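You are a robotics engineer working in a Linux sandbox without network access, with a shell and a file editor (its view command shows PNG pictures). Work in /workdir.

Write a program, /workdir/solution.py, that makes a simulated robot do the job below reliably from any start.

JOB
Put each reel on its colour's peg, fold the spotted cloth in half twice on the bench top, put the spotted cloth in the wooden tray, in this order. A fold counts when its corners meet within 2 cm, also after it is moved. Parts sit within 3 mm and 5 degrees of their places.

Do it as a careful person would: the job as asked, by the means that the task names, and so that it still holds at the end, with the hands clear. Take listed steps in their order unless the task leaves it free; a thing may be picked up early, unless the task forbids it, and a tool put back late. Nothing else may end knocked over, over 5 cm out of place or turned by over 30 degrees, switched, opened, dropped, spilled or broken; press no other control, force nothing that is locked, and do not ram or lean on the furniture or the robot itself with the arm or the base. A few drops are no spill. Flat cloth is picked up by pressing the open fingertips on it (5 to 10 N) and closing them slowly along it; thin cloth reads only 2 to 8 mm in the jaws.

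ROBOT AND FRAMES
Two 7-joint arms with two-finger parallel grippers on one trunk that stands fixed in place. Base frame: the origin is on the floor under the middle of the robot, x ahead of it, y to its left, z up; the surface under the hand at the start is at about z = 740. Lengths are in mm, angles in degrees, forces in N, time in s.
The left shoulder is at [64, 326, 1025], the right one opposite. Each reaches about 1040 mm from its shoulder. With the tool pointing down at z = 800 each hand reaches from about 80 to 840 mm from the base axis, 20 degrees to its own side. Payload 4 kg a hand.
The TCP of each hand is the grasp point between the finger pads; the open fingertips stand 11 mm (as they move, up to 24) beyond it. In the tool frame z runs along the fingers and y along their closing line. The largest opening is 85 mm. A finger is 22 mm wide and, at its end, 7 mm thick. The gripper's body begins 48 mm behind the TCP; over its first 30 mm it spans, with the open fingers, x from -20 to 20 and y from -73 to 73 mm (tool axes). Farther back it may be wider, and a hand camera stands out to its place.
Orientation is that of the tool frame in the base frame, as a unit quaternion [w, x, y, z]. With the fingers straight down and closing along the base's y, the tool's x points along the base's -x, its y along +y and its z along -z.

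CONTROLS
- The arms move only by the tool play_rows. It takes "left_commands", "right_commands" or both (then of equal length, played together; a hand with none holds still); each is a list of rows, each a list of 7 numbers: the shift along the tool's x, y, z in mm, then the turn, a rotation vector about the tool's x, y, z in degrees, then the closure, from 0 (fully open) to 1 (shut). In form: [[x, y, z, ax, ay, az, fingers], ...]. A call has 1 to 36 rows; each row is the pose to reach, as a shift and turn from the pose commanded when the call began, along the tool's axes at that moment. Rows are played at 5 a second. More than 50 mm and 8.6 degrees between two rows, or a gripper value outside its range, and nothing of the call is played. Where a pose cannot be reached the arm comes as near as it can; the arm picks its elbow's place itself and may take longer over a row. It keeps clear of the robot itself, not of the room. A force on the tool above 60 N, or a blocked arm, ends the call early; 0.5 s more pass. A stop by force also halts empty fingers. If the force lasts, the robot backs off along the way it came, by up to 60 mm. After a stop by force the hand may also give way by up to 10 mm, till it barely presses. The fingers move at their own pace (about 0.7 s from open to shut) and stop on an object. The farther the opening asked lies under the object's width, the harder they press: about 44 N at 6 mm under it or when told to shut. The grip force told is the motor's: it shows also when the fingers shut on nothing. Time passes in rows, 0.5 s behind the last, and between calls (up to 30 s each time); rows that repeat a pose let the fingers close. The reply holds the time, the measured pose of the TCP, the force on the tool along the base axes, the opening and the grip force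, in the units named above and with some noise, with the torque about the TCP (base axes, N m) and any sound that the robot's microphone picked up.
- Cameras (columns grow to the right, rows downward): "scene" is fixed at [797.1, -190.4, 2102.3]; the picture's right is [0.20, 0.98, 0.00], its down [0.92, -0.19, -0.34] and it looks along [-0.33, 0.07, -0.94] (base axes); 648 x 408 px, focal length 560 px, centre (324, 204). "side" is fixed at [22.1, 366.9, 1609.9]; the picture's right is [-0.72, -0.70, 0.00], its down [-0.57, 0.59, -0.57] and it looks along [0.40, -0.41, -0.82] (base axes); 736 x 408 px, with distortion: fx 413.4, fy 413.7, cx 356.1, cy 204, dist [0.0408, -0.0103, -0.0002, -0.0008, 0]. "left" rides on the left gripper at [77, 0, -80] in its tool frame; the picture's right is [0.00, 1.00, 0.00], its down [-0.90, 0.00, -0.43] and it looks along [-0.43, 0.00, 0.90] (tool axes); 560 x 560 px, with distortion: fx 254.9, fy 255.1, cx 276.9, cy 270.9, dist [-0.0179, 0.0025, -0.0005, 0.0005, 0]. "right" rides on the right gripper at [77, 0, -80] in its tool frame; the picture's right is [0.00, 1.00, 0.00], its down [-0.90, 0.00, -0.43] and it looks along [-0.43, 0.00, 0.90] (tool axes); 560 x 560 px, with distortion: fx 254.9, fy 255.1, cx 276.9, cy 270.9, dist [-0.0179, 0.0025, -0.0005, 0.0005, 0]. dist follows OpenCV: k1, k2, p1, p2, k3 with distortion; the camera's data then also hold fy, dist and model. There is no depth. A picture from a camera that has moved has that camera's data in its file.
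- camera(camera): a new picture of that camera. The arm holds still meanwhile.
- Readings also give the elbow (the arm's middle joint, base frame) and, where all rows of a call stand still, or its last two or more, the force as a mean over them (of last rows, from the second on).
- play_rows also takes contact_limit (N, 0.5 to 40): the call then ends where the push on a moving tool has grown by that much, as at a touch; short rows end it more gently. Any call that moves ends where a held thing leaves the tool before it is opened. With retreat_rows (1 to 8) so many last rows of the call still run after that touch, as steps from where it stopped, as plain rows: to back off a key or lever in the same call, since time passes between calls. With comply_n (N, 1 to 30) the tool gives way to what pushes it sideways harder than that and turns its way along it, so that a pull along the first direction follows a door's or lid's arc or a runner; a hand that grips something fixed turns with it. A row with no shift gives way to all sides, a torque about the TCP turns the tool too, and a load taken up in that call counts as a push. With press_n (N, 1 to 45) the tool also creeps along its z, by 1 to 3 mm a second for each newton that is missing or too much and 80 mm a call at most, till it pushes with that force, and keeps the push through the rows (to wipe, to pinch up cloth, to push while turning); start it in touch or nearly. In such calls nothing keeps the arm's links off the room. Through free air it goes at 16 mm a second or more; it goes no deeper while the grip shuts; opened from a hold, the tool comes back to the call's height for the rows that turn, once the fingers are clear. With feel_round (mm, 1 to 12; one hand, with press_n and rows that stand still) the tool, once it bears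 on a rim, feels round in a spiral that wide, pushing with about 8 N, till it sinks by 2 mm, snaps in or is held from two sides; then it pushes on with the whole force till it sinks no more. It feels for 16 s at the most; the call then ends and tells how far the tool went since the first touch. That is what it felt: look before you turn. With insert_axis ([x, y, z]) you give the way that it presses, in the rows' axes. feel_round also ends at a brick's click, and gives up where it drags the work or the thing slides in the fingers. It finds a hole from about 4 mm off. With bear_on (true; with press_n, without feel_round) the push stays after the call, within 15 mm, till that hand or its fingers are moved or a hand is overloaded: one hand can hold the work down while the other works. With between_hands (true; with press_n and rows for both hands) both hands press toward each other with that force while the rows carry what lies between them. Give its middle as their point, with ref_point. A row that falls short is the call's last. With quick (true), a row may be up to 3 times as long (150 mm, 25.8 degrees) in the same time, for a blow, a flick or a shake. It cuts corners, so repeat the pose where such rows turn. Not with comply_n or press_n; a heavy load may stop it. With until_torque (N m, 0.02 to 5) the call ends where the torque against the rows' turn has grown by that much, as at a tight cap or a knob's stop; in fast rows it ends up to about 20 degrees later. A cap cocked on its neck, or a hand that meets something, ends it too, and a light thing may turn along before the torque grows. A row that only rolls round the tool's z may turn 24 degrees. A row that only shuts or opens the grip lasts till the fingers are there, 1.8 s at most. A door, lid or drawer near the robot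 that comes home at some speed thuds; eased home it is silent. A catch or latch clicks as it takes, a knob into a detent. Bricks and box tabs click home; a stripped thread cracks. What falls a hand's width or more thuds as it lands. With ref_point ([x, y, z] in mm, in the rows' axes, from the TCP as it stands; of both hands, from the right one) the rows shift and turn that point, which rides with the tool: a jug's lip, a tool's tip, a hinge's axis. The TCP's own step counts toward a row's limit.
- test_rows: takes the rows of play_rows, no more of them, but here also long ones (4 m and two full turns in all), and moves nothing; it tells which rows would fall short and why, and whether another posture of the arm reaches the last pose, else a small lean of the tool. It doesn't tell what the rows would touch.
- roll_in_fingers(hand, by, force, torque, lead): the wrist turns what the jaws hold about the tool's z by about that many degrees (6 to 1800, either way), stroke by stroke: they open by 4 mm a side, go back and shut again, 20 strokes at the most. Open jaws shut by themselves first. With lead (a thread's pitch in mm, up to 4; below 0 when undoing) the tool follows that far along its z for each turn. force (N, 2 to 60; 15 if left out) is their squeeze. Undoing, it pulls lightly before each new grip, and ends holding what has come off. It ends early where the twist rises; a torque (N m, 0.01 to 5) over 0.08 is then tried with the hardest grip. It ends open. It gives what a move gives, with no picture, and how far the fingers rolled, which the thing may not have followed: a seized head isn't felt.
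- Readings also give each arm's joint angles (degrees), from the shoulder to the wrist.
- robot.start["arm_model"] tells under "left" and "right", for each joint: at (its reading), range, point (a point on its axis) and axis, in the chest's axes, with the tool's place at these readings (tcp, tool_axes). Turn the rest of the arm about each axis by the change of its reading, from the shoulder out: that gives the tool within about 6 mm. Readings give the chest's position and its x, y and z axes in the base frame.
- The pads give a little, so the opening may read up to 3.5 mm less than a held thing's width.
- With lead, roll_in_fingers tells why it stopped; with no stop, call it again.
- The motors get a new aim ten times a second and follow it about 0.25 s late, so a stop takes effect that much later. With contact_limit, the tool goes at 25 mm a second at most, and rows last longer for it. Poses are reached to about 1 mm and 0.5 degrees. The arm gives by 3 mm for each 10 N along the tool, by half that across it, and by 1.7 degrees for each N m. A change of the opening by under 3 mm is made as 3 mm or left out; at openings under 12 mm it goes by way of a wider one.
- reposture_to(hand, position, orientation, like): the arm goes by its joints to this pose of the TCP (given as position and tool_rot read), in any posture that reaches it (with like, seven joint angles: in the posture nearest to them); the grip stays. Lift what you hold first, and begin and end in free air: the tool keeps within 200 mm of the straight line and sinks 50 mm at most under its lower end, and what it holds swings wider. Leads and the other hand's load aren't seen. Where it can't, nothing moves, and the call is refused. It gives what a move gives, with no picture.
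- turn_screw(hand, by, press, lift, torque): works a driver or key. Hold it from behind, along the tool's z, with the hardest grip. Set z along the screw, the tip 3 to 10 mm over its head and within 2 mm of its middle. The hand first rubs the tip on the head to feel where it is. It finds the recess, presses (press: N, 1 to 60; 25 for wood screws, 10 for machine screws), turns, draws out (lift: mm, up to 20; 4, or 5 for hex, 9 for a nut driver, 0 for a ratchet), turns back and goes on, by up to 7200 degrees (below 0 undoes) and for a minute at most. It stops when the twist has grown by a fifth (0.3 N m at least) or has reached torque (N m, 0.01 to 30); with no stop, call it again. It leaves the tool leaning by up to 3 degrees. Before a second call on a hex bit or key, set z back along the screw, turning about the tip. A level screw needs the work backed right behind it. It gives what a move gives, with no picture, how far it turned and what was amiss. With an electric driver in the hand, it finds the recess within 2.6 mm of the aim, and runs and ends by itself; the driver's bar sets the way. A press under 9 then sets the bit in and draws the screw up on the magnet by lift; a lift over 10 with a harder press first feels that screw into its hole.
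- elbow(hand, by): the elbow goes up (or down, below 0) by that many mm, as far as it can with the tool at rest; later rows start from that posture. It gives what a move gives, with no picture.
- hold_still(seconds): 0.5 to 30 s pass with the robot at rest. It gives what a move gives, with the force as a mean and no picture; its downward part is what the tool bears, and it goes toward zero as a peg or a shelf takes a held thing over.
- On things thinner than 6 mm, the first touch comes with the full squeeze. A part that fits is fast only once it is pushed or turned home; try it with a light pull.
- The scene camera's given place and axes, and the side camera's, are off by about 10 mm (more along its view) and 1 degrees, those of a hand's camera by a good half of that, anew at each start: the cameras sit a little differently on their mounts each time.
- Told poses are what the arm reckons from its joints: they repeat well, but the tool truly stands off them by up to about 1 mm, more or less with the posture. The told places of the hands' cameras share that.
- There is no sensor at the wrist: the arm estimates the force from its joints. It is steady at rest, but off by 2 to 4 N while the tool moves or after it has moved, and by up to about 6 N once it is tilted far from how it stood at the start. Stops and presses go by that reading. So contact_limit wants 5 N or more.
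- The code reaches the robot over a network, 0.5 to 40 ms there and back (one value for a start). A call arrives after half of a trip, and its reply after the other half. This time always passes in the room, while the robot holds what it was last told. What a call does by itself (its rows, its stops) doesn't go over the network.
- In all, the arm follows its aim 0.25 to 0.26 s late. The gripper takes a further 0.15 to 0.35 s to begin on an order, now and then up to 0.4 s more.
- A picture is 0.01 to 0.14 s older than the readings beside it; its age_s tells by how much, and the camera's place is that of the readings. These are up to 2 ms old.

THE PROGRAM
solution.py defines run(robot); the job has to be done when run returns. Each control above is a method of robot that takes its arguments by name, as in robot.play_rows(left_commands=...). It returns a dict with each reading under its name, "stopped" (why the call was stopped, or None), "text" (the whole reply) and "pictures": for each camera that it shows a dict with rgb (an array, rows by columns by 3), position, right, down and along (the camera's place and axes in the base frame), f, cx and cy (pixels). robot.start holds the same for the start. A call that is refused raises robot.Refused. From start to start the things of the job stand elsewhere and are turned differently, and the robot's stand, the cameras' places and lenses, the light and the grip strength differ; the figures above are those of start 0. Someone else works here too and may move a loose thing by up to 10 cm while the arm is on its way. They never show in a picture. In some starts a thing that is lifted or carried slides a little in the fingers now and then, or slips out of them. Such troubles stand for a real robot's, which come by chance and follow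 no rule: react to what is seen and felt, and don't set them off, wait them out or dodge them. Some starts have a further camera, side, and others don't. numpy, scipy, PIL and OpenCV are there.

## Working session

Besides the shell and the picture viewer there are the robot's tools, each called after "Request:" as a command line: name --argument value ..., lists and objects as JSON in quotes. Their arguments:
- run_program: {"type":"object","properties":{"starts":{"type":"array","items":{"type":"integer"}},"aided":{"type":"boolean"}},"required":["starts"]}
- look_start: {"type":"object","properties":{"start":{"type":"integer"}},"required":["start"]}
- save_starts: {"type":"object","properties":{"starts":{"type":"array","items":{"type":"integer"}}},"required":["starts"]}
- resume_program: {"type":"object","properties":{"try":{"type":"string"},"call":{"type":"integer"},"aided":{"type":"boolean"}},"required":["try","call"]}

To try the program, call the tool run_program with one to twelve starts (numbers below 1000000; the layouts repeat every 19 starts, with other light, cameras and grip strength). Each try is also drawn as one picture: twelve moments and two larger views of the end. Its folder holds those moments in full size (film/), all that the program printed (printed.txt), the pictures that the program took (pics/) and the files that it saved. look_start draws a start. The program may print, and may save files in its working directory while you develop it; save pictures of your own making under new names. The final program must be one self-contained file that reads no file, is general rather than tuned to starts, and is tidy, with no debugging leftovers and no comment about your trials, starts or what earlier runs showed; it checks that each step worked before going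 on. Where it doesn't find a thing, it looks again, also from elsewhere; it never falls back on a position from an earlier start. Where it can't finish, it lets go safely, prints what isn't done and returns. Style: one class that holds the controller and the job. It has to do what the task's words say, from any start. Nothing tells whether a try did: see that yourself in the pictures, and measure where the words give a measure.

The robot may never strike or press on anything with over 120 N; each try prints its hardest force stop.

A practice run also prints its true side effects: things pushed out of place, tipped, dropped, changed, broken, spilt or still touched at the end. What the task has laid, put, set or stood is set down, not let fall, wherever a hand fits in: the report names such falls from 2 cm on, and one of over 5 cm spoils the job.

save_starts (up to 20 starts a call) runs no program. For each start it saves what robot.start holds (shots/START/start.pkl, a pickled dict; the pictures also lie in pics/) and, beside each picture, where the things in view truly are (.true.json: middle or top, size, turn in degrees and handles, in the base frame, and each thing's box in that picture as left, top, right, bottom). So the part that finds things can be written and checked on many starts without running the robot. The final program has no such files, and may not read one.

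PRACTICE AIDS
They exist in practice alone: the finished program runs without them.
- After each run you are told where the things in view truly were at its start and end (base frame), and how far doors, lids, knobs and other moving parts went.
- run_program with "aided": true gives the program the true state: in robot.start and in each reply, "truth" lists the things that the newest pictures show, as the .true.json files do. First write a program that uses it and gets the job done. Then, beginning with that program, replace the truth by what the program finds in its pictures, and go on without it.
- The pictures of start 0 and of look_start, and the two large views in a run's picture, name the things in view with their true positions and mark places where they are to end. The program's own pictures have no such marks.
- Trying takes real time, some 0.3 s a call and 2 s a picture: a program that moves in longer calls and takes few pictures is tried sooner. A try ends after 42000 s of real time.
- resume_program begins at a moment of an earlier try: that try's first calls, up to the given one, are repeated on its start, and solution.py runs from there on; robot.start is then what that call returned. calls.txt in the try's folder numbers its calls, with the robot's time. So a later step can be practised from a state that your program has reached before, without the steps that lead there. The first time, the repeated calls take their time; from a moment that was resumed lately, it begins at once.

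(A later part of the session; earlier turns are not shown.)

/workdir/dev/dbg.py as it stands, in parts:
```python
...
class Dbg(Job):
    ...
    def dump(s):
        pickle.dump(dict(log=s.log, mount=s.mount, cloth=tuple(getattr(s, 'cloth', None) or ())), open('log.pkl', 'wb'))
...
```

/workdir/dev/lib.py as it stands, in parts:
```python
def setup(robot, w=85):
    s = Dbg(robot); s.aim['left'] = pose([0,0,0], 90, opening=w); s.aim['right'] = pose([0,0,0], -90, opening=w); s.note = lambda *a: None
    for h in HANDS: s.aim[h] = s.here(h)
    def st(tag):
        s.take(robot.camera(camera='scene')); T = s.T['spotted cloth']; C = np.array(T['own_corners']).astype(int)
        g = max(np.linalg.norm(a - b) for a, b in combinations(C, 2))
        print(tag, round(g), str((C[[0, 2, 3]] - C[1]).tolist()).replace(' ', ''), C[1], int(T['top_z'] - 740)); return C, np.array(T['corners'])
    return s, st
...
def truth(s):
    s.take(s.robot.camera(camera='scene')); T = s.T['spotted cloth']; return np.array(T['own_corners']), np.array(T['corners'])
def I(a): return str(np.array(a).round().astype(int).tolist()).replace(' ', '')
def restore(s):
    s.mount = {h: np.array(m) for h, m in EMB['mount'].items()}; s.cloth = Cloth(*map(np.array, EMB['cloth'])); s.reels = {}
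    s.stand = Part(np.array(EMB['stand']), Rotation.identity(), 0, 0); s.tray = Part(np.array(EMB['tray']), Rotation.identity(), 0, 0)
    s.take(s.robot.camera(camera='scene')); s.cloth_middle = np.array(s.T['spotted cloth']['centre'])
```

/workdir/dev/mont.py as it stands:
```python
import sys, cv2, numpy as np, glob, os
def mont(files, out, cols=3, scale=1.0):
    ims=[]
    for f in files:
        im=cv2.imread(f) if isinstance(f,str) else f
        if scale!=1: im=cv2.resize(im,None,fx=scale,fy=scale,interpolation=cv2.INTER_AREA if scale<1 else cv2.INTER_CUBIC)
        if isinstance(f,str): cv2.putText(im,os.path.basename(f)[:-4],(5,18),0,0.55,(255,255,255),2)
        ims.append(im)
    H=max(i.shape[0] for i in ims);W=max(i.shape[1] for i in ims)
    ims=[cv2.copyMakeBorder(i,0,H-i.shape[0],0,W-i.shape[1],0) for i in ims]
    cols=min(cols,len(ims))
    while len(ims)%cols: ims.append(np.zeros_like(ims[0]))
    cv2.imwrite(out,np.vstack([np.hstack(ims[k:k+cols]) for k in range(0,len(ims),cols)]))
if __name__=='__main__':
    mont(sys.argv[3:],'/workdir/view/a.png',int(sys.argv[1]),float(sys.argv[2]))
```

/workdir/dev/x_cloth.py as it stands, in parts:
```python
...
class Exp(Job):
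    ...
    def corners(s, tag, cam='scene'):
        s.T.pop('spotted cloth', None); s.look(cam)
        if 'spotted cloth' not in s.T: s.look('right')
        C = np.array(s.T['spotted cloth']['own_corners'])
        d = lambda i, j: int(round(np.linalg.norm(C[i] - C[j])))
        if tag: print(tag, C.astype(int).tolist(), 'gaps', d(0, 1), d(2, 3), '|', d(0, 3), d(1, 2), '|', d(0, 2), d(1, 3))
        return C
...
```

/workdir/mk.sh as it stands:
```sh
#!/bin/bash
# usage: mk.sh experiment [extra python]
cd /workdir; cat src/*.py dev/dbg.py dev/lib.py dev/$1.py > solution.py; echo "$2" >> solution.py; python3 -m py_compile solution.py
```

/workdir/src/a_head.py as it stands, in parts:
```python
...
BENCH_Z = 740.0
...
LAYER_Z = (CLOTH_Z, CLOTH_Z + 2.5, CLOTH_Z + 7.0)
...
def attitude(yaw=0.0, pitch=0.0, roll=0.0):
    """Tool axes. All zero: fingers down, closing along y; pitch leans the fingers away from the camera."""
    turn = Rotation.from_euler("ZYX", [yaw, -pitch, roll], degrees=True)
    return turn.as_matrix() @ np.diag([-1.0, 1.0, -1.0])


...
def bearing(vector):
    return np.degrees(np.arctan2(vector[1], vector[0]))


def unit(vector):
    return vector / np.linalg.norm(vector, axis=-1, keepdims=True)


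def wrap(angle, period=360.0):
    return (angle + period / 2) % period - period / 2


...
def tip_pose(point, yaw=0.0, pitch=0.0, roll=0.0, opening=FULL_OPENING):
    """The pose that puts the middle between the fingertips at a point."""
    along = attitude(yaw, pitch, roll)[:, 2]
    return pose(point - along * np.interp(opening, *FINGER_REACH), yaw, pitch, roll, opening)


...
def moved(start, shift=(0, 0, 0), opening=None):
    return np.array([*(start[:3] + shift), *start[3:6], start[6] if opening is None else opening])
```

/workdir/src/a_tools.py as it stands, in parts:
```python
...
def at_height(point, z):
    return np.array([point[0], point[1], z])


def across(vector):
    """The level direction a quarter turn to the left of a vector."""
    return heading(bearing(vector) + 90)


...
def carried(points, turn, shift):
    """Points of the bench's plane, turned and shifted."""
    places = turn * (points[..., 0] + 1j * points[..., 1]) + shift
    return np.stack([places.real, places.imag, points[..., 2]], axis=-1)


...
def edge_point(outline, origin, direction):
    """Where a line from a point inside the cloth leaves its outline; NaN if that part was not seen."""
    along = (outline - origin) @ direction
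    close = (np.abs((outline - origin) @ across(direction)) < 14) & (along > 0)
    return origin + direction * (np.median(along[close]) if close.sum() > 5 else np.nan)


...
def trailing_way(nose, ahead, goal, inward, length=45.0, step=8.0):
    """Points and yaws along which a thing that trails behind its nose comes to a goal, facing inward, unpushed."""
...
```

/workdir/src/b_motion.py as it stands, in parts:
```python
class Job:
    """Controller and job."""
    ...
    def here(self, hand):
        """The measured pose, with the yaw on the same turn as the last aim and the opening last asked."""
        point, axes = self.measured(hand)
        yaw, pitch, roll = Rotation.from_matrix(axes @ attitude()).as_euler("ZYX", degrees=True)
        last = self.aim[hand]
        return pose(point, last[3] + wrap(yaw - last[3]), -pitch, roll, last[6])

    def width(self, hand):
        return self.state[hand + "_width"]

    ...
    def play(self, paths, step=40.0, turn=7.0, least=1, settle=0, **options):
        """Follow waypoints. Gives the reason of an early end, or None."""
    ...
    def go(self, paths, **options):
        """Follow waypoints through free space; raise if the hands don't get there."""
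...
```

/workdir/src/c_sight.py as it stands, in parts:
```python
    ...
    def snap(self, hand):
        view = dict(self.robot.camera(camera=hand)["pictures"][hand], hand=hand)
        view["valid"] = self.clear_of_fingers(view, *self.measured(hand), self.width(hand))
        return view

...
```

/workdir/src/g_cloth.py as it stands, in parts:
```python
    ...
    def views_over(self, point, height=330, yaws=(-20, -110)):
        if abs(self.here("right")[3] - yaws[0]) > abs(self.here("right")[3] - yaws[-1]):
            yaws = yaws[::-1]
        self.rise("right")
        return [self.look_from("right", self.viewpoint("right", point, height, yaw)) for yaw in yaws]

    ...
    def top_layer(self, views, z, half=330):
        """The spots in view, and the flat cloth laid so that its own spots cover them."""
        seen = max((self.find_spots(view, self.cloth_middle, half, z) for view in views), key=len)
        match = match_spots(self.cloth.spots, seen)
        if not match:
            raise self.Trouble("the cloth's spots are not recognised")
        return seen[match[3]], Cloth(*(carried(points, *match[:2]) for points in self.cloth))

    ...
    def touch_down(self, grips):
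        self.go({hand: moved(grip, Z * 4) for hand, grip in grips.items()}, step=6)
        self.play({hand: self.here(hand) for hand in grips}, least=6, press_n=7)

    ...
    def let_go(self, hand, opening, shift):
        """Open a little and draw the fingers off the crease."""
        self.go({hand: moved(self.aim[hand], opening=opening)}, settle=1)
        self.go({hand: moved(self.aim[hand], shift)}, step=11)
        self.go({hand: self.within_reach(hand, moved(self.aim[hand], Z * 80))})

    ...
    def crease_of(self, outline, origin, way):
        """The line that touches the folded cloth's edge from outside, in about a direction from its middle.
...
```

```bash
cd /workdir; cat src/d_parts.py src/f_reels.py
```

```text
    # ------------------------------------------------------------------ seeing the reels and the stand

    def maps(self, view):
        if "maps" not in view:
            view["maps"] = colour_maps(view["rgb"].astype(np.float32), view["valid"])
        return view["maps"]

    def agreement(self, shape, views, places, turns):
        """For each pose of a shape: the score of its surface in the views, and the best score it could have."""
        points = places[:, None] + shape[:, :3] @ turns.transpose(0, 2, 1)
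        normals = shape[:, 3:6] @ turns.transpose(0, 2, 1)
        area, channel, gain, cost = shape[:, 6:].T
        score, most = np.zeros((2, len(places)))
        for view in views:
            u, v = np.moveaxis(self.project(view, points).astype(np.float32), -1, 0)
            seen = cv2.remap(view["valid"].astype(np.uint8), u, v, cv2.INTER_NEAREST)
            weight = area * seen * np.sum(normals * unit(self.lens(view)[0] - places)[:, None], axis=2).clip(0)
            values = cv2.remap(self.maps(view), u, v, cv2.INTER_LINEAR)[:, np.arange(len(shape)), channel.astype(int)]
            score += np.sum(weight * (gain * values - cost), axis=1)
            most += weight @ (gain - cost).clip(0)
        return score, most

    def fit(self, shape, views, place, turn, spread, rounds=12):
        """Shift and turn a shape till it agrees best with the views; spread is in mm and degrees, base axes."""
        rng = np.random.default_rng(0)
        mean, covariance = np.zeros(6), np.diag(np.square(spread))
        for _ in range(rounds):
            tries = np.r_[[mean], rng.multivariate_normal(mean, covariance, 119)]
            turns = Rotation.from_rotvec(tries[:, 3:], degrees=True) * turn
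            score, most = self.agreement(shape, views, place + tries[:, :3], turns.as_matrix())
            best = tries[np.argsort(-score)[:16]]
            covariance = 0.25 * covariance + 0.75 * (best - mean).T @ (best - mean) / len(best)
            mean = best.mean(0)
        place, turn = place + mean[:3], Rotation.from_rotvec(mean[3:], degrees=True) * turn
        score, most = self.agreement(shape, views, place[None], turn.as_matrix()[None])
        return Part(place, turn, score[0], score[0] / max(most[0], 300))

    def likely_places(self, views, channel, middle, half, z):
        """Where on a level the views agree on a patch of a colour of about a reel's size."""
        x, y = np.mgrid[-half:half:2, -half:half:2]
        points = np.stack([x + middle[0], y + middle[1], np.full(x.shape, z)], axis=-1)
        votes = np.zeros(x.shape)
        for view in views:
            u, v = np.moveaxis(self.project(view, points).astype(np.float32), -1, 0)
            colour = cv2.remap(self.maps(view)[..., channel] * view["valid"], u, v, cv2.INTER_LINEAR)
            votes += (blurred(colour, 4) - 2.6 * blurred(colour, 14)).clip(0)
        places = []
        while len(places) < 3 and votes.max() > 0.08:
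            places.append(points[np.unravel_index(votes.argmax(), votes.shape)])
            votes[np.linalg.norm(points - places[-1], axis=2) < 30] = 0
        return places

    def best_fit(self, shape, views, guesses, spread, keep=2):
        """Fit a shape from the most promising of some poses."""
        places, turns = zip(*guesses)
        score, _ = self.agreement(shape, views, np.array(places), np.array([t.as_matrix() for t in turns]))
        fits = [self.fit(shape, views, places[k], turns[k], spread, 16) for k in np.argsort(-score)[:keep]]
        return max(fits, key=lambda part: part.score)

    def find_stand(self, views, middle):
        """The stand, upright or tipped, with its x from the first colour's peg to the last one's; or None."""
        spots = [self.likely_places(views, k, middle, 400, DISC_Z) for k in range(4)]
        guesses = []
        for k, n in combinations(range(4), 2):
            for a, b in product(spots[k], spots[n]):
                if abs(np.linalg.norm(b - a) - (n - k) * PEG_PITCH) < 14:
                    for roll in (0, -90, 90):
                        turn = Rotation.from_euler("ZX", [bearing(b - a), roll], degrees=True)
                        place = (a + b) / 2 + (2 - (k + n) / 2) * PEG_PITCH * unit(b - a)
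                        guesses.append((place + bool(roll) * (8 * Z - 10 * turn.apply(Z)), turn))
        if not guesses:
            return None
        stand = self.best_fit(stand_shape(), views, guesses, [4, 4, 4, 6, 2, 2], keep=3)
        return stand if stand.fit > 0.2 else None

    def without_stand(self, view):
        """The view with the discs and pegs blanked, since they have the reels' colours."""
        self.maps(view)
        hidden = np.zeros(view["valid"].shape, np.uint8)
        for k, (radius, top) in product(range(5), ((21, 0), (6, PEG_LENGTH + 2))):
            points = [[(k - 2) * PEG_PITCH, 0, z] + radius * heading(a) for z in (0, top) for a in range(0, 360, 20)]
            pixels = self.project(view, self.stand.place + self.stand.turn.apply(points))
            cv2.fillConvexPoly(hidden, cv2.convexHull(pixels.round().astype(np.int32)), 1)
        return dict(view, valid=view["valid"] & (hidden == 0))

    def settled(self, colour, views, reel):
        """Refit a reel that nearly stands or lies on the bench or the board as doing so exactly."""
        axis = reel.turn.apply(Z) * np.sign(reel.turn.apply(Z)[2])
        if axis[2] > np.cos(np.radians(20)):
            axis, height, spin = Z, REEL_LENGTH / 2, 0
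        elif axis[2] < np.sin(np.radians(11)):
            axis, height, spin = flat(axis), REEL_RADIUS, 3
        else:
            return reel._replace(turn=standing_on(axis))
        z = min((BENCH_Z + height, BOARD_Z + height), key=lambda z: abs(z - reel.place[2] - 1))
        place = at_height(reel.place, z) if abs(z - reel.place[2]) < 6 else reel.place
        return self.fit(reel_shape(colour), views, place, standing_on(axis), [2, 2, 0, 0, 0, spin], 10)

    def plausible(self, views, reel):
        """Whether a fitted reel matches the views, at a height where it can rest, with pale wood around it."""
        halo = ring(34, 0, 24, Z, 1000, DARK, -1, -1)
        pale, _ = self.agreement(halo, views, at_height(reel.place, BENCH_Z)[None], np.eye(3)[None])
        seen, _ = self.agreement(halo * ([1] * 8 + [0, 1]), views, at_height(reel.place, BENCH_Z)[None], np.eye(3)[None])
        return reel.fit > 0.28 and BENCH_Z + 8 < reel.place[2] < BENCH_Z + 70 and pale[0] > 0.6 * max(seen[0], 900)

    def find_reel(self, colour, views, middle, half):
        """A loose reel, standing or lying, with its z along the bore; or None."""
        shape, reels = reel_shape(colour), []
        turns = [Rotation.identity(), *(standing_on(heading(a)) for a in range(0, 180, 20))]
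        shifts = [np.array(s) for s in product((-10, -5, 0, 5, 10), (-10, -5, 0, 5, 10), (-6, 0, 7))]
        for place in self.likely_places(views, COLOURS.index(colour), middle, half, BENCH_Z + 21):
            for some in (turns[:1], turns[1:]):
                guesses = [(place + shift, turn) for shift in shifts for turn in some]
                reels.append(self.best_fit(shape, views, guesses, [3, 3, 3, 7, 7, 7], keep=1))
        reels = [reel for reel in reels if self.plausible(views, reel)]
        return self.settled(colour, views, max(reels, key=lambda reel: reel.fit * reel.score)) if reels else None

    def find_tray(self, views, middle):
        """The tray's rim, with its x along its longer sides; or None."""
        turns = [Rotation.from_euler("z", yaw, degrees=True) for yaw in (-20, 0, 20)]
        guesses = [(at_height(middle + [x, y, 0], TRAY_Z), turn)
                   for x, y in product(range(-210, 211, 15), repeat=2) for turn in turns]
        tray = self.best_fit(tray_shape(), views, guesses, [8, 8, 0, 0, 0, 6])
        return tray if tray.fit > 0.45 else None

    # ------------------------------------------------------------------ the reels

    def seat(self, colour):
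        """The middle of a reel that sits on its peg."""
        return self.stand.place + self.stand.turn.apply([(COLOURS.index(colour) - 2) * PEG_PITCH, 0, REEL_LENGTH / 2])

    def views_around(self, point, height, yaws=(270, 180, 90), pitch=14):
        if abs(self.here("left")[3] - yaws[0]) > abs(self.here("left")[3] - yaws[-1]):
            yaws = yaws[::-1]
        self.rise("left")
        return [self.look_from("left", self.viewpoint("left", point, height, yaw, pitch)) for yaw in yaws]

    def rise(self, hand, z=CARRY_Z):
        start = self.here(hand)
        if start[2] < z - 5:
            self.go({hand: moved(start, Z * (z - start[2]))})

    def locate_stand(self):
        for offset in ((-30, 300), (0, 450), (150, 300), (-150, 300), (0, -400)):
            middle = self.cloth_middle + [*offset, 0]
            self.stand = self.find_stand(self.views_around(middle, 330, (240, 120), 5), middle)
            if self.stand:
                return
        raise self.Trouble("the reel stand is nowhere to be seen")

    def is_seated(self, colour, views):
        shape = reel_shape(colour)
        reel = self.fit(shape[shape[:, 2] > 5], views, self.seat(colour), self.stand.turn, [1, 1, 0.5, 0, 0, 0], 4)
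        return reel.fit > 0.4 and np.linalg.norm(reel.place - self.seat(colour)) < 5

    def survey_stand(self):
        """Note the stand's pose and which reels sit on their pegs. Gives the views."""
        views = self.views_around(self.stand.place + 55 * Y, 250)
        self.seated = [colour for colour in COLOURS if self.is_seated(colour, views)]
        if not self.seated:
            self.stand = self.find_stand(views, self.stand.place) or self.stand
        empty = [colour for colour in COLOURS if colour not in self.seated]
        if len(empty) > 2:
            self.stand = self.fit(stand_shape(empty), views, self.stand.place, self.stand.turn, [2, 2, 2, 4, 1, 1], 16)
        return views

    def survey_reels(self):
        """Note where the reels are that don't sit on their pegs."""
        views = [self.without_stand(view) for view in self.survey_stand()]
        self.reels = {colour: self.find_reel(colour, views, self.stand.place + 70 * Y, 260)
                      for colour in COLOURS if colour not in self.seated}

    def clearance(self, target, ignored=None):
        """How far the gripper at a pose keeps from the bench, the board, the pegs and the reels."""
        points = target[:3] + hand_surface(target[6]) @ attitude(*target[3:6]).T
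        local = self.stand.turn.inv().apply(points - self.stand.place)
        over_board = np.all(np.abs(points[:, :2] - self.stand.place[:2] - [0, 40]) < [145, 90], axis=1)
        gaps = [4 + points[:, 2] - np.where(over_board, BOARD_Z, BENCH_Z),
                np.linalg.norm((np.abs(local - [0, 0, -7]) - [120, 20, 7]).clip(0), axis=1)]
        bodies = [(reel.place, reel.turn, REEL_RADIUS) for colour, reel in self.reels.items() if reel and colour != ignored]
        bodies += [(self.seat(colour), self.stand.turn, REEL_RADIUS if colour in self.seated else 4) for colour in COLOURS]
        for place, turn, radius in bodies:
            local = turn.inv().apply(points - place)
            gaps.append(np.hypot((np.linalg.norm(local[:, :2], axis=1) - radius).clip(0),
                                 (np.abs(local[:, 2]) - REEL_LENGTH / 2).clip(0)))
        return min(gap.min() for gap in gaps)

    def comfortable(self, hand, target):
        """Whether the arm is neither cramped nor stretched at a pose and above it."""
        lengths = [np.linalg.norm(self.stretch(hand, moved(target, Z * z))) for z in (0, 90)]
        return 268 < min(lengths) and max(lengths) < 720

    def best_pose(self, choices, ignored=None):
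        """Of (pose, drawback) pairs, the left hand's reachable pose with the best clearance less drawback."""
        rated = [(min(self.clearance(target, ignored), 12) - drawback, target)
                 for target, drawback in choices if self.comfortable("left", target)]
        for rating, target in sorted(rated, key=lambda pair: -pair[0])[:8]:
            if self.clearance(target, ignored) > 1 and self.can_reach({"left": [moved(target, Z * 90), target]}):
                return target
        raise self.Trouble("no room for the hand")

    def grip_for(self, colour):
        """A standing reel is taken by its top, a lying one aslant so that it can be turned upright."""
        reel = self.reels[colour]
        axis = reel.turn.apply(Z)
        if abs(axis[2]) > 0.75:
            yaws = range(-20, 300, 10) if axis[2] > 0.99 else (bearing(axis) + np.array([70, 90, 270, 290])) % 360
            return self.best_pose([(pose(reel.place + 16 * axis, yaw, pitch, opening=46), abs(yaw - 180) / 60 + abs(pitch) / 4)
                                   for yaw in yaws for pitch in (0, -12, 12, -24, 24)], colour)
        yaws = (bearing(axis) + np.array([0, 180]) + 40) % 360 - 40
        return self.best_pose([(corner_pose(reel.place - 11 * Z - 6 * np.sign(pitch) * heading(yaw), yaw, pitch, opening=44), drawback)
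                               for yaw in yaws for pitch, drawback in ((32, 0), (-50, 2), (24, 4), (-42, 6))], colour)

    def still_there(self, colour, view):
        reel = self.reels[colour]
        again = self.fit(reel_shape(colour), [self.without_stand(view)], reel.place, reel.turn, [2, 2, 0, 0, 0, 0], 8)
        self.note("again", colour, again)
        return again.fit > 0.3 and np.linalg.norm(again.place - reel.place) < 4

    def pick(self, colour):
        """Grip a reel, and note its place and axis in the tool's frame."""
        grip, reel = self.grip_for(colour), self.reels[colour]
        self.rise("left")
        self.go({"left": pose(at_height(grip, CARRY_Z), *grip[3:6])})
        if not self.still_there(colour, self.look_from("left", moved(grip, Z * 48, FULL_OPENING))):
            raise self.Trouble(f"the {colour} reel has moved")
        self.go({"left": moved(grip, Z * 42)}, settle=2)
        if self.play({"left": grip}, step=6, contact_limit=10):
            raise self.Trouble(f"the hand met something on its way to the {colour} reel")
        self.go({"left": moved(grip, opening=24)}, settle=1)
        if not self.holds_reel():
            raise self.Trouble(f"the {colour} reel was missed")
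        tcp, axes = self.measured("left")
        self.held = (reel.place - tcp) @ axes * [1, 0, 1], unit(reel.turn.apply(Z) @ axes * [1, 0, 1])

    def holds_reel(self):
        return 25.5 < self.width("left") < 33

    def upright_pose(self, middle, yaw, opening=24):
        """The hand's pose that holds the reel upright with its middle at a point."""
        offset, axis = self.held
        pitch = np.clip(wrap(np.degrees(np.arctan2(axis[0], axis[2])), 180), -54, 34)
        return pose(middle - attitude(yaw, pitch) @ offset, yaw, pitch, opening=opening)

    def carry_reel(self, target):
        self.rise("left")
        self.go({"left": [pose(at_height(target, CARRY_Z), *target[3:]), target]}, settle=1)
        if not self.holds_reel():
            raise self.Trouble("the reel slipped out of the fingers")

    def release(self, opening=44):
        start = self.here("left")
        self.go({"left": moved(start, opening=opening)}, settle=1)
        self.go({"left": moved(start, Z * 45, opening)}, step=15)

    def stand_up(self, colour):
        """Stand the held reel on a free place of the bench."""
        here = self.here("left")
        choices = []
        for x, y in product((-90, -30, 30, 90, 150), (165, 215)):
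            middle = at_height(self.stand.place + [x, y, 0], BENCH_Z + REEL_LENGTH / 2)
            others = [np.linalg.norm(reel.place - middle) for c, reel in self.reels.items() if reel and c != colour]
            if min(others, default=99) > 62 and self.comfortable("left", pose(middle + 16 * Z)):
                way = np.linalg.norm(middle - here[:3]) / 200
                choices += [(self.upright_pose(middle, yaw, 44), way + abs(yaw - here[3]) / 60)
                            for yaw in range(-20, 300, 20)]
        target = moved(self.best_pose(choices, colour), opening=24)
        self.carry_reel(moved(target, Z * 16))
        self.play({"left": moved(target, Z * -8)}, step=2, contact_limit=6)
        tcp, axes = self.measured("left")
        self.release()
        place = at_height(tcp + axes @ self.held[0], BENCH_Z + REEL_LENGTH / 2)
        self.reels[colour] = Part(place, Rotation.identity(), 0, 0)

    def set_on_peg(self, colour):
        """Lower the held reel onto its peg. Where it meets the peg's tip, lift it and try a little to the side."""
        row = bearing(self.stand.turn.apply(X))
        choices = [(self.upright_pose(self.seat(colour), (row + yaw + 40) % 360 - 40, 40), abs(yaw - 180) / 60)
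                   for yaw in (0, 20, 140, 160, 180, 200, 220)]
        target = moved(self.best_pose(choices, colour), opening=24)
        self.carry_reel(moved(target, Z * (PEG_LENGTH + 5)))
        self.note("carried", colour, self.held)
        for k, shift in enumerate(PEG_SEARCH):
            trial = moved(target, attitude(target[3]) @ [shift.real, shift.imag, 0])
            self.go({"left": pose(at_height(trial, self.here("left")[2]), *trial[3:])}, settle=1)
            stop = self.play({"left": moved(trial, Z * -7)}, step=2.5, contact_limit=6)
            if not stop or not self.holds_reel():
                break
            if self.here("left")[2] < target[2] + PEG_LENGTH / 2:
                self.note("inserted", colour, (k, self.here("left")[:3] - target[:3]))
                self.release(40)
                self.seated.append(colour)
                del self.reels[colour]
                return
            self.go({"left": moved(self.here("left"), Z * 4)})
        raise self.Trouble(f"the {colour} reel does not go onto its peg")

    def put_reel(self, colour):
        try:
            self.pick(colour)
            if abs(self.reels[colour].turn.apply(Z)[2]) > 0.99:
                self.set_on_peg(colour)
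            else:
                self.stand_up(colour)
        except self.Trouble:
            if self.aim["left"][6] < 30 and self.holds_reel():
                self.stand_up(colour)
            raise

    def right_stand(self):
        """Take a stand that lies on its side by its middle peg, and turn it up onto the place where its base was."""
        axis = self.stand.turn.apply(Z)
        peg, base = self.stand.place + 18 * axis, self.stand.place - 14 * axis
        yaw = (bearing(axis) + 220) % 360 - 40
        grip = corner_pose(peg - 8 * Z - 3 * heading(yaw), yaw, 34, opening=22)
        self.rise("left")
        self.go({"left": [pose(at_height(grip, CARRY_Z), *grip[3:]), moved(grip, Z * 42)]}, settle=2)
        if self.play({"left": grip}, step=6, contact_limit=10):
            raise self.Trouble("the hand met something on its way to the stand")
        self.go({"left": moved(grip, opening=0)}, settle=1)
        tcp, axes = self.measured("left")
        way = []
        for angle in np.radians(np.linspace(0, 88, 9)):
            point = at_height(peg + (base - peg) * np.sin(angle), BOARD_Z + 10 + 20 * np.cos(angle) + 32 * np.sin(angle))
            pitch = grip[4] - np.degrees(angle)
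            way.append(pose(point - attitude(yaw, pitch) @ ((peg - tcp) @ axes), yaw, pitch, opening=0))
        self.go({"left": way}, step=6, turn=5)
        self.play({"left": moved(way[-1], Z * -14)}, step=2, contact_limit=6)
        self.release(22)

    def nudge_stand(self):
        """Push a stand that rides on a rail of its frame toward its low side, so that it drops in."""
        row, axis = self.stand.turn.apply([X, Z])
        push = across(row) * np.sign(across(row) @ axis)
        start = tip_pose(at_height(self.stand.place - 38 * push, BOARD_Z + 9), bearing(push) % 360, opening=70)
        self.rise("left")
        self.go({"left": [pose(at_height(start, CARRY_Z), *start[3:]), moved(start, Z * 30)]}, settle=1)
        if not self.play({"left": start}, step=6, contact_limit=10):
            self.play({"left": moved(start, 17 * push)}, step=2, contact_limit=10)
        self.go({"left": moved(start, Z * 60)}, step=15)

    def draw_cloth_clear(self):
        """Slide the cloth along its diagonal, away from the stand."""
        corner = min(self.cloth.corners, key=lambda corner: np.linalg.norm(corner - self.stand.place))
        way = unit(self.cloth_middle - corner)
        start = tip_pose(at_height(self.cloth_middle + 130 * way, BENCH_Z), bearing(way), opening=60)
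        self.park("left")
        self.go({"right": [moved(start, Z * 120), moved(start, Z * 22)]})
        self.touch_down({"right": start})
        self.play({"right": moved(self.here("right"), 48 * way)}, step=4, press_n=7)
        self.go({"right": moved(self.here("right"), Z * 100)}, step=20)
        self.park("right")

    def seat_stand(self):
        """A stand that is out of its frame is put back, once the cloth is out from under it."""
        for attempt in range(4):
            self.survey_stand()
            lean = np.degrees(np.arccos(self.stand.turn.apply(Z)[2]))
            self.note("lean", lean)
            if lean < 4:
                return
            if attempt == 0:
                self.draw_cloth_clear()
            elif lean > 45:
                self.right_stand()
            else:
                self.nudge_stand()

    def put_reels(self):
        for _ in range(14):
            try:
                self.survey_reels()
                if not self.reels:
                    return
                found = [colour for colour, reel in self.reels.items() if reel] or self.search_reels()
                for colour in sorted(found, key=lambda colour: self.reels[colour].place[1]):
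                    self.put_reel(colour)
            except self.Trouble as trouble:
                print(f"Trying again: {trouble}.")
        raise self.Trouble("not all reels are on their pegs")

    def search_reels(self):
        """Look farther afield for reels that were not seen around the stand. Gives the colours found."""
        for offset in ((0, 220), (0, -150), (220, 50), (-100, 50), (0, -350)):
            middle = self.stand.place + [*offset, 0]
            views = [self.without_stand(view) for view in self.views_around(middle, 230)]
            self.reels = {colour: self.find_reel(colour, views, middle, 200) for colour in self.reels}
            if any(self.reels.values()):
                return [colour for colour, reel in self.reels.items() if reel]
        raise self.Trouble(f"the {' and '.join(self.reels)} reel is nowhere to be seen")
```

```bash
cd /workdir; cat dev/dbg.py dev/lib.py dev/x_w.py dev/keys.py dev/emb.py dev/all.py dev/pk.py dev/off.py; ls runs | tail -20
```

```text
import pickle, time
np.set_printoptions(precision=1, suppress=True, linewidth=200)
class Dbg(Job):
    "logs pictures and compares with the truth"
    def __init__(s, robot):
        if 'arm_model' not in robot.start: robot.start['arm_model'] = {h: {'point': [0, [60, 330 * SIDE[h], 0]]} for h in HANDS}
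        super().__init__(robot); s.T = {}; s.log = []; s.take(robot.start)
    def take(s, r):
        s.now = {t['name'].replace(' waxed thread reel', ''): t for t in r.get('truth') or []}; s.T.update(s.now)
    def snap(s, hand):
        r = s.robot.camera(camera=hand); s.take(r)
        view = dict(r["pictures"][hand], hand=hand); view["valid"] = s.clear_of_fingers(view, *s.measured(hand), s.width(hand))
        s.log.append(dict({k: v for k, v in view.items() if k != 'valid'}, rgb=cv2.imencode('.png', view['rgb'])[1], truth=s.now, tcp=s.measured(hand), width=s.width(hand), clock=s.state['clock']))
        return view
    def dump(s):
        pickle.dump(dict(log=s.log, mount=s.mount, cloth=tuple(getattr(s, 'cloth', None) or ())), open('log.pkl', 'wb'))
    def err(s, c, part):
        if part is None: return 'NONE'
        if c not in s.T: return str(part.place)
        return f"{part.place - s.T[c]['centre']} {np.degrees(np.arccos(min(1,abs(part.turn.apply(Z)[2])))):.0f}/{s.T[c]['tilt']} {part.fit:.2f}"
def setup(robot, w=85):
    s = Dbg(robot); s.aim['left'] = pose([0,0,0], 90, opening=w); s.aim['right'] = pose([0,0,0], -90, opening=w); s.note = lambda *a: None
    for h in HANDS: s.aim[h] = s.here(h)
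    def st(tag):
        s.take(robot.camera(camera='scene')); T = s.T['spotted cloth']; C = np.array(T['own_corners']).astype(int)
        g = max(np.linalg.norm(a - b) for a, b in combinations(C, 2))
        print(tag, round(g), str((C[[0, 2, 3]] - C[1]).tolist()).replace(' ', ''), C[1], int(T['top_z'] - 740)); return C, np.array(T['corners'])
    return s, st
def top(s, C, back=(60, -70)):
    s.go({'left': [moved(s.here('left'), Z * 60), pose([450, 200, 1000], 90)]})
    s.rise('right'); s.look_from('right', s.viewpoint('right', C[1] + [*back, 0], 190, -90))
def holder(s):
    def tip(h):
        p, R = s.measured(h); return p + R[:, 2] * 24 - R[:, 0] * 11
    ends = {h: at_height(tip(h), 740) for h in HANDS}
    middle, half = (ends["left"] + ends["right"]) / 2, np.linalg.norm(ends["left"] - ends["right"]) / 2
    def follow(way, spread=0, **options):
        s.go({"left": [corner_pose(point + (half + spread) * heading(yaw), yaw, -SECOND_TILT) for point, yaw in way],
              "right": [corner_pose(point - half * heading(yaw), yaw - 180, -12) for point, yaw in way]}, **options)
    return middle, half, bearing(ends["left"] - ends["right"]), follow
def grab(s, grips, shift={}):
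    s.go({h: [moved(g, Z * 90), moved(g, Z * 22)] for h, g in grips.items()}, settle=1)
    s.touch_down(grips)
    s.play({hand: moved(s.here(hand), shift.get(hand, 0), opening=0) for hand in grips}, least=6, press_n=7)
    for _ in range(3):
        s.go({hand: moved(s.here(hand), Z * 2, 0) for hand in grips}, settle=3)
        if min(s.state[hand + "_grip_force"] for hand in grips) > 9: break
def truth(s):
    s.take(s.robot.camera(camera='scene')); T = s.T['spotted cloth']; return np.array(T['own_corners']), np.array(T['corners'])
def I(a): return str(np.array(a).round().astype(int).tolist()).replace(' ', '')
def restore(s):
    s.mount = {h: np.array(m) for h, m in EMB['mount'].items()}; s.cloth = Cloth(*map(np.array, EMB['cloth'])); s.reels = {}
    s.stand = Part(np.array(EMB['stand']), Rotation.identity(), 0, 0); s.tray = Part(np.array(EMB['tray']), Rotation.identity(), 0, 0)
    s.take(s.robot.camera(camera='scene')); s.cloth_middle = np.array(s.T['spotted cloth']['centre'])
class W(Dbg):
    def gap(s, turn=0):
        C = truth(s)[0]; g = max(np.linalg.norm(a - b) for a, b in combinations(C, 2))
        return f"G{g:.0f}{I(carried(C[[0, 2, 3]] - C[1], np.exp(-1j * np.radians(turn)), 0)[:, :2])}"
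    def note(s, tag, *a):
        p = lambda *t: print(*t, end=' ')
        if tag == 'hold': s.ws.append(min(a[0]))
        if tag == 'snap': s.snap('right')
        if tag == 'fold1': C = truth(s)[0]; p('F1' + I((C[[1, 2]] - C[[0, 3]])[:, :2]))
        if tag == 'clamped': s.snap('right'); C = truth(s)[0]; t, R = s.measured('right'); p('C' + I(((C[:2] - t) @ R - [0, 0, 24])[:, [0, 2]]))
        if tag == 'drag': C = truth(s)[0]; p('D' + I((C[3] - a[0])[:2]) + 'e' + I((C[[2, 3]] - a[1].corners[3])[:, :2]))
        if tag == 'down':
            try: s.est = s.top_layer([s.snap('right')], LAYER_Z[2], 110)[1].corners[1]
            except Job.Trouble: s.est = np.full(3, -999.)
        if tag == 'fold2': C = truth(s)[0]; p('est' + I((C[1] - s.est)[:2]), 'F2', s.gap()); s.views_over(s.cloth_middle, 230, (-90,))
        if tag == 'nose': s.snap('right'); p('N', s.width('right'))
        if tag == 'trail': s.snap('right'); p(s.gap().split('[')[0])
def run(robot):
    s = W(robot); s.reels = {}; s.ws = []
    if 'VARIANTS' in globals():
        key = round(float(np.dot(robot.start['pictures']['scene']['position'], [1, 3, 7])), 1)
        v = VARIANTS[KEYS.get(key, 0) % len(VARIANTS)]; print(str(v).replace("'", '').replace(' ', ''), end=' '); globals().update(v)
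    try:
        s.study_cloth(); s.locate_stand(); s.seat_stand(); s.park('left')
        s.fold_again(s.fold_once())
        if globals().get('TR', 1):
            s.lay_in_tray(); print('TR', s.gap(-90), I(np.array(s.T['spotted cloth']['centre']) - s.tray.place), end=' ')
            s.views_over(s.tray.place, 230, (-90,))
    except Job.Trouble as e:
        import traceback; print('TROUBLE', e, [f.name + str(f.lineno) for f in traceback.extract_tb(e.__traceback__)[1:-1]], [l[:200] for l in s.state['text'].split('\n') if 'reach' in l])
    finally: s.dump(); print('wmin', min(s.ws, default=0))
import sys,pickle,numpy as np
print('KEYS =',{round(float(np.dot(pickle.load(open(f'/workdir/shots/{n}/start.pkl','rb'))['pictures']['scene']['position'],[1,3,7])),1):i for i,n in enumerate(sys.argv[1:])})
import sys,pickle,base64,numpy as np
L=pickle.load(open(f'/workdir/runs/{sys.argv[1]}/log.pkl','rb')); T={}
for v in L['log']: T.update(v['truth'])
c=[np.array(a) for a in L['cloth']]; c[1]=c[1][::2]
print('EMB =',dict(mount={h:np.round(m,3).tolist() for h,m in L['mount'].items()},cloth=[np.round(a,1).tolist() for a in c],stand=T['reel stand']['centre'],tray=T['wooden tray']['centre'],yaw=T['wooden tray'].get('yaw',T['wooden tray'].get('turn'))))
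import sys; sys.path.insert(0,'/workdir/dev')
from off import *
from mont import mont
ims=[v['rgb'][60:460,80:480,::-1].copy() for n,s,L in logs(sys.argv[1]) for v in L]
if len(sys.argv)>2: ims=[ims[i] for i in eval(sys.argv[2])]
mont(ims,'/workdir/view/a.png',4,1)
import sys; sys.path.insert(0,'/workdir/dev')
from off import *
from mont import mont
def over(s,v,half=115,sc=2.0):
    C=np.array(v['truth']['spotted cloth']['own_corners']); m=np.array(v['truth']['spotted cloth']['centre'])
    P,rgb,valid=s.plan(v,m,half,m[2]); im=cv2.resize(((rgb-30)*1.45).clip(0,255).astype(np.uint8)[:,:,::-1],None,fx=sc,fy=sc,interpolation=cv2.INTER_CUBIC)
    px=lambda p:tuple(((p[1::-1]-P[0,0,1::-1]+.5)*sc).astype(int).tolist())
    for k,p in enumerate(C): cv2.putText(im,str(k),px(p),0,0.4,(255,0,0),1); cv2.circle(im,px(p),1,(255,0,0),-1)
    return im
ims=[]
for n,s,L in logs(sys.argv[1]):
    ims+=[over(s,L[i]) for i in (eval(sys.argv[2]) if len(sys.argv)>2 else range(len(L))) if -len(L)<=i<len(L)]
mont(ims,'/workdir/view/a.png',4,1)
import sys,glob,time; sys.path.insert(0,'/workdir/dev')
from ds import *
exec(''.join(open(f).read() for f in sorted(glob.glob('/workdir/src/*.py'))))
np.set_printoptions(precision=1, suppress=True, linewidth=170)
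def job():
    s=Job.__new__(Job); s.mount={h:np.zeros(6) for h in HANDS}; return s
def view_of(r):
    v=dict(r['pic']); h=v['hand']; w,x,y,z=r['state'][h+'_tool_rot']
    v['tcp']=np.array(r['state'][h+'_position']); v['tool']=Rotation.from_quat([x,y,z,w]).as_matrix()
    v['valid']=job().clear_of_fingers(v,v['tcp'],v['tool'],r['state'][h+'_width']); return v
def logs(pat):
    for d in sorted(glob.glob('/workdir/runs/'+pat),key=lambda d:(d.split('/')[-1][:3],int(d.split('start')[1]))):
        try: L=pickle.load(open(d+'/log.pkl','rb'))
        except FileNotFoundError: continue
        s=job(); s.mount=L['mount']
        if L['cloth']: s.cloth=Cloth(*L['cloth']); s.cloth_middle=s.cloth.corners.mean(0)
        for v in L['log']:
            v['rgb']=cv2.imdecode(v['rgb'],1); v['valid']=s.clear_of_fingers(v,*v['tcp'],v['width'])
        yield int(d.split('start')[1]),s,L['log']
def draw(s,v,P,im=None,col=(255,0,0),r=1):
    im=v['rgb'][:,:,::-1].copy() if im is None else im
    for p in s.project(v,np.atleast_2d(P)): cv2.circle(im,tuple(p.round().astype(int).tolist()),r,col,-1)
    return im
064_start3
065_start3
066_start3
067_start3
068_start3
069_start3
070_start3
071_start3
072_start0
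072_start1
072_start15
072_start18
072_start3
072_start5
073_start0
073_start1
073_start15
073_start18
073_start3
073_start5
```

```bash
cd /workdir; for d in runs/073*; do echo $d; cat $d/printed.txt; ls $d; tail -3 $d/calls.txt | cut -c1-200; done; python3 dev/pk.py '073*' '[-1]'
```

```text
runs/073_start0
{} TROUBLE a move ended early (out of reach) ['fold_once1131', 'carry_ridge1110'] ['left hand out of reach, approached as far as the arm can: row 10 (row 10: the arm would meet the other arm; short by 9.0 mm and 0.0 degrees)']
wmin 2.4
calls.txt
film
film.png
log.pkl
pics
printed.txt
solution.py
53 92.5 s play_rows
54 95.2 s play_rows
55 97.8 s play_rows
runs/073_start1
{RELEASE:(52,16,45,0)} F1[[10,2],[9,-6]] C[[-45,-36],[-37,-32]] D[66,-53]e[[0,-3],[1,4]] TROUBLE a move ended early (out of reach) ['fold_again1196'] ['right hand out of reach, approached as far as the arm can: row 4 (row 4: joint 4 at its end (1 is at the shoulder); short by 7.0 mm and 0.0 degrees)']
wmin 2.0
calls.txt
film
film.png
log.pkl
pics
printed.txt
solution.py
79 140.2 s play_rows
80 141.2 s play_rows
81 142.5 s play_rows
runs/073_start15
{RELEASE:(72,22,40,8),HEM_SPAN:126} TROUBLE a move ended early (out of reach) ['fold_once1131', 'carry_ridge1110'] ['left hand out of reach, approached as far as the arm can: row 4 (row 4: the arm would meet the other arm; short by 16.0 mm and 1.0 degrees)']
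wmin 2.5
calls.txt
film
film.png
log.pkl
pics
printed.txt
solution.py
53 90.5 s play_rows
54 93.3 s play_rows
55 96.6 s play_rows
runs/073_start18
{RELEASE:(72,22,10,45)} F1[[7,2],[8,-6]] C[[-44,-31],[-36,-29]] D[60,-44]e[[-1,-4],[1,2]] est[1482,694] F2 G14[[-13,-5],[-6,-8],[-3,-3]] wmin 2.3
calls.txt
film
film.png
log.pkl
pics
printed.txt
solution.py
85 152.8 s camera
86 154.5 s play_rows
87 154.6 s camera
runs/073_start3
{HEM_SPAN:126} F1[[8,0],[8,-8]] C[[-45,-34],[-37,-32]] D[65,-54]e[[-2,-4],[0,2]] est[1464,732] F2 G16[[-15,-2],[-5,-8],[-3,-2]] TROUBLE a move ended early (out of reach) ['fold_again1200', 'note1310', 'views_over1034', 'look_from443'] ['right hand out of reach, approached as far as the arm can: row 2 (row 2: joint 7 at its end (1 is at the shoulder); short by 17.0 mm and 6.0 degrees)']
wmin 2.2
calls.txt
film
film.png
log.pkl
pics
printed.txt
solution.py
84 148.5 s camera
85 148.6 s camera
86 150.4 s play_rows
runs/073_start5
{RELEASE:(72,22,40,8)} F1[[6,3],[6,-5]] C[[-43,-32],[-35,-31]] D[63,-49]e[[-1,-4],[-1,2]] est[1462,740] F2 G13[[-12,-5],[-4,-11],[-3,-5]] wmin 2.3
calls.txt
film
film.png
log.pkl
pics
printed.txt
solution.py
85 147.5 s camera
86 149.2 s play_rows
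87 149.2 s camera
```

View /workdir/view/a.png

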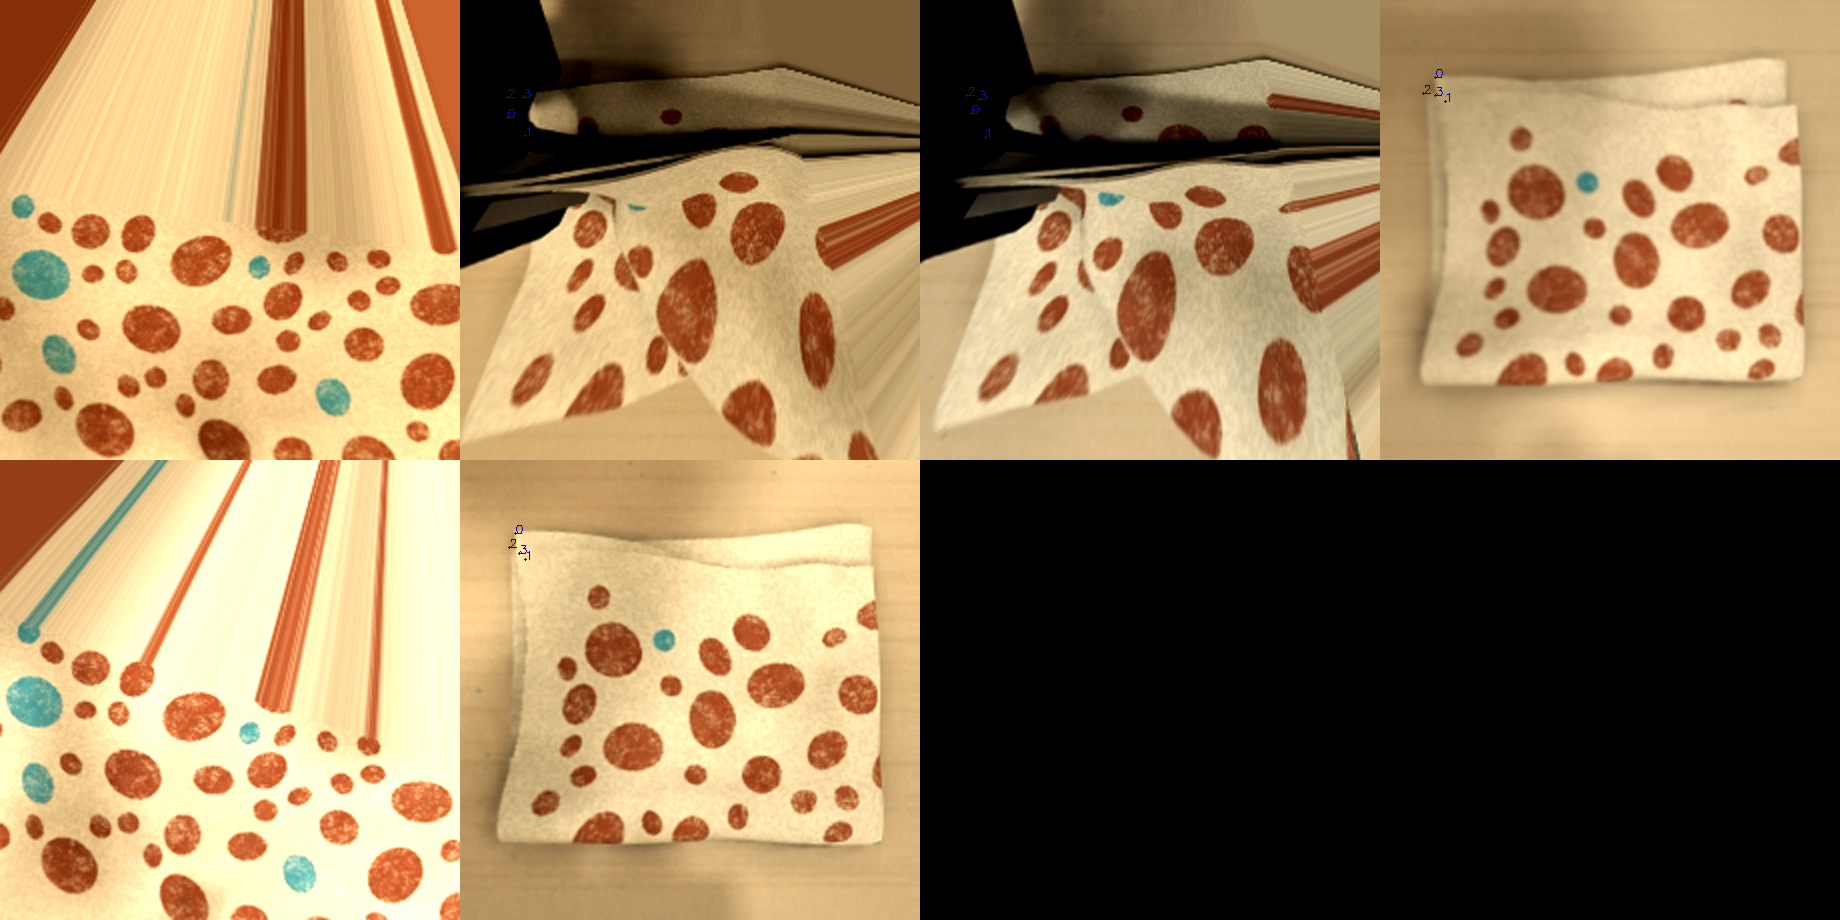

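```bash
cd /workdir; python3 dev/emb.py 073_start5 > dev/emb5.py; python3 dev/emb.py 073_start18 > dev/emb18.py; tail -c 200 dev/emb5.py; tail -c 200 dev/emb18.py
cat > dev/x_y.py <<'EOF'
def gap(s, turn=0):
    C = truth(s)[0]; g = max(np.linalg.norm(a - b) for a, b in combinations(C, 2))
    return f"G{g:.0f}{I(carried(C[[0, 2, 3]] - C[1], np.exp(-1j * np.radians(turn)), 0)[:, :2])}"
def run(robot):
    s, st = setup(robot); restore(s)
    s.tray = s.tray._replace(turn=Rotation.from_euler('z', wrap(EMB['yaw'], 180), degrees=True))
    try:
        z = LAYER_Z[2]
        views = s.views_over(s.cloth_middle, 240)
        spots, top = s.top_layer(views, z, 200)
        outline = np.concatenate([s.outline(view, spots, z) for view in views])
        nose, ahead = s.crease_of(outline, at_height(spots.mean(0), z), unit(top.corners[2] - top.corners[1]))
        sides = [edge_point(outline, nose - 40 * ahead, way * across(ahead)) for way in (1, -1)]
        nose = at_height(nose + across(ahead) * ((np.mean(sides, axis=0) - nose) @ across(ahead)), BENCH_Z)
        print(I(nose), round(bearing(ahead)), gap(s, bearing(ahead)), end=' ')
        yaw = bearing(ahead) - 90
        def at(inner, o):
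            roll = -np.degrees(np.arcsin(min(H / (o + 7), np.sin(np.radians(RMAX)))))
            return tip_pose(inner + attitude(yaw, 0, roll)[:, 1] * o / 2, yaw, 0, roll, o)
        o = IN + OUT
        grip = at(nose - IN * ahead + Z * H, o)
        s.go({'right': [moved(grip, Z * 90), moved(grip, Z * 22)]}, settle=1)
        s.touch_down({'right': grip}); s.snap('right')
        inner = nose - IN * ahead + Z * H + s.here('right')[:3] - grip[:3]
        print('h', round(inner[2] - 740, 1), end=' ')
        s.play({'right': [at(inner, v) for v in np.linspace(o, 0, 9)[1:5]]}, press_n=PN); s.snap('right')
        inner = inner + s.here('right')[:3] - at(inner, o / 2)[:3]
        s.play({'right': [at(inner, v) for v in np.linspace(o, 0, 9)[5:]]}, press_n=PN)
        for _ in range(3):
            s.go({'right': moved(s.here('right'), Z * 2, 0)}, settle=3)
            if s.state["right_grip_force"] > 9: break
        s.snap('right'); print('w', s.width('right'), gap(s, bearing(ahead)), end=' ')
        inward = s.tray.turn.apply(-Y)
        goal = at_height(s.tray.place, BENCH_Z) + (75 - IN) * inward
        way = trailing_way(at_height(s.here("right"), BENCH_Z), ahead, goal, inward)
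        heights = [np.interp(np.linalg.norm(point - goal), (0, 95, 235, 280), (12, 55, 55, 30)) for point, _ in way]
        poses = [tip_pose(point + Z * height, yaw - 90, opening=0) for (point, yaw), height in zip(way, heights)]
        for part in np.array_split(poses, 3):
            s.go({"right": part}, step=16, turn=6); s.snap('right')
            print(gap(s, part[-1][3] + 90), end=' ')
        s.let_go("right", 24, Z * 35 + 12 * inward)
        print('TR', gap(s, bearing(inward)), I(np.array(s.T['spotted cloth']['centre']) - s.tray.place))
        s.views_over(s.tray.place, 230, (-90,))
    except Job.Trouble as e: print('TROUBLE', e, [l[:200] for l in s.state['text'].split('\n') if 'reach' in l])
    finally: s.dump()
EOF
./mk.sh x_y "$(cat dev/emb5.py)
IN,OUT,H,RMAX,PN=35,8,6,22,7"
```

```text
], [275.9, -351.0, 741.5]], [[316.6, 7.4, 741.5], [275.4, -353.6, 741.5], [573.5, -397.6, 741.5], [614.6, -36.7, 741.5]]], 'stand': [385.0, 60.0, 771.0], 'tray': [329.0, -539.0, 752.0], 'yaw': -91.0}
[314.3, -381.1, 741.5]], [[464.2, -53.7, 741.5], [312.0, -383.9, 741.5], [579.9, -518.5, 741.5], [732.1, -188.3, 741.5]]], 'stand': [535.0, 10.0, 771.0], 'tray': [497.0, -576.0, 752.0], 'yaw': -95.0}
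```

Request:
resume_program --try "073_start5" --call 87 --aided true

```text
start 5: the program ran to its end; ended at 182 s after 21 calls; force stops 0; side effects: cover cloth is still touched; picture: runs/074_start5/film.png
truly, at the start (base frame, mm): red waxed thread reel middle [266.0, 134.0, 769.0], turned -95.0 degrees; yellow waxed thread reel middle [543.0, 94.0, 760.0], turned 155.0 degrees; blue waxed thread reel middle [252.0, 218.0, 755.0], turned -180.0 degrees; green waxed thread reel middle [361.0, 220.0, 754.0], turned -11.0 degrees; black waxed thread reel middle [444.0, 145.0, 769.0], turned -90.0 degrees; spotted cloth middle [450.0, -199.0, 741.0], its own corners [[318.0, 7.0, 741.0], [276.0, -354.0, 741.0], [573.0, -397.0, 741.0], [615.0, -37.0, 742.0]], 100% lying open; bench top top [585.0, -255.0, 740.0], turned -90.0 degrees; sewing tray top [329.0, -539.0, 745.0], turned -91.0 degrees; reel stand middle [385.0, 60.0, 771.0], turned -90.0 degrees; reel board middle [385.0, 100.0, 747.0], turned -90.0 degrees; wooden tray middle [329.0, -539.0, 752.0], turned -91.0 degrees
truly, at the end (base frame, mm): red waxed thread reel middle [266.0, 134.0, 769.0], turned -95.0 degrees; yellow waxed thread reel middle [543.0, 94.0, 760.0], turned 155.0 degrees; blue waxed thread reel middle [252.0, 218.0, 755.0], turned -180.0 degrees; green waxed thread reel middle [361.0, 220.0, 754.0], turned -11.0 degrees; black waxed thread reel middle [444.0, 145.0, 769.0], turned -90.0 degrees; spotted cloth middle [273.0, -387.0, 763.0], its own corners [[242.0, -287.0, 744.0], [239.0, -303.0, 747.0], [233.0, -282.0, 741.0], [238.0, -286.0, 744.0]], 22% lying open; bench top top [585.0, -255.0, 740.0], turned -90.0 degrees; sewing tray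 top [329.0, -539.0, 745.0], turned -91.0 degrees; wooden tray middle [329.0, -539.0, 752.0], turned -91.0 degrees; reel board middle [385.0, 100.0, 747.0], turned -90.0 degrees; reel stand middle [385.0, 60.0, 771.0], turned -90.0 degrees
[604,-174,740] 1 G13[[-12,-5],[-4,-11],[-3,-5]] h 5.4 w 8.5 G18[[-15,-8],[-12,-12],[-10,-7]] G23[[-15,-9],[-11,-19],[-11,-13]] TROUBLE a move ended early (out of reach) ['right hand out of reach, approached as far as the arm can: row 18 (row 18: joint 4 at its end (1 is at the shoulder); short by 5.0 mm and 0.0 degrees)']
```

```bash
cd /workdir; ls runs | tail -3; python3 dev/all.py '074*' 'range(2,len(ims))'
```

```text
073_start3
073_start5
074_start5
```

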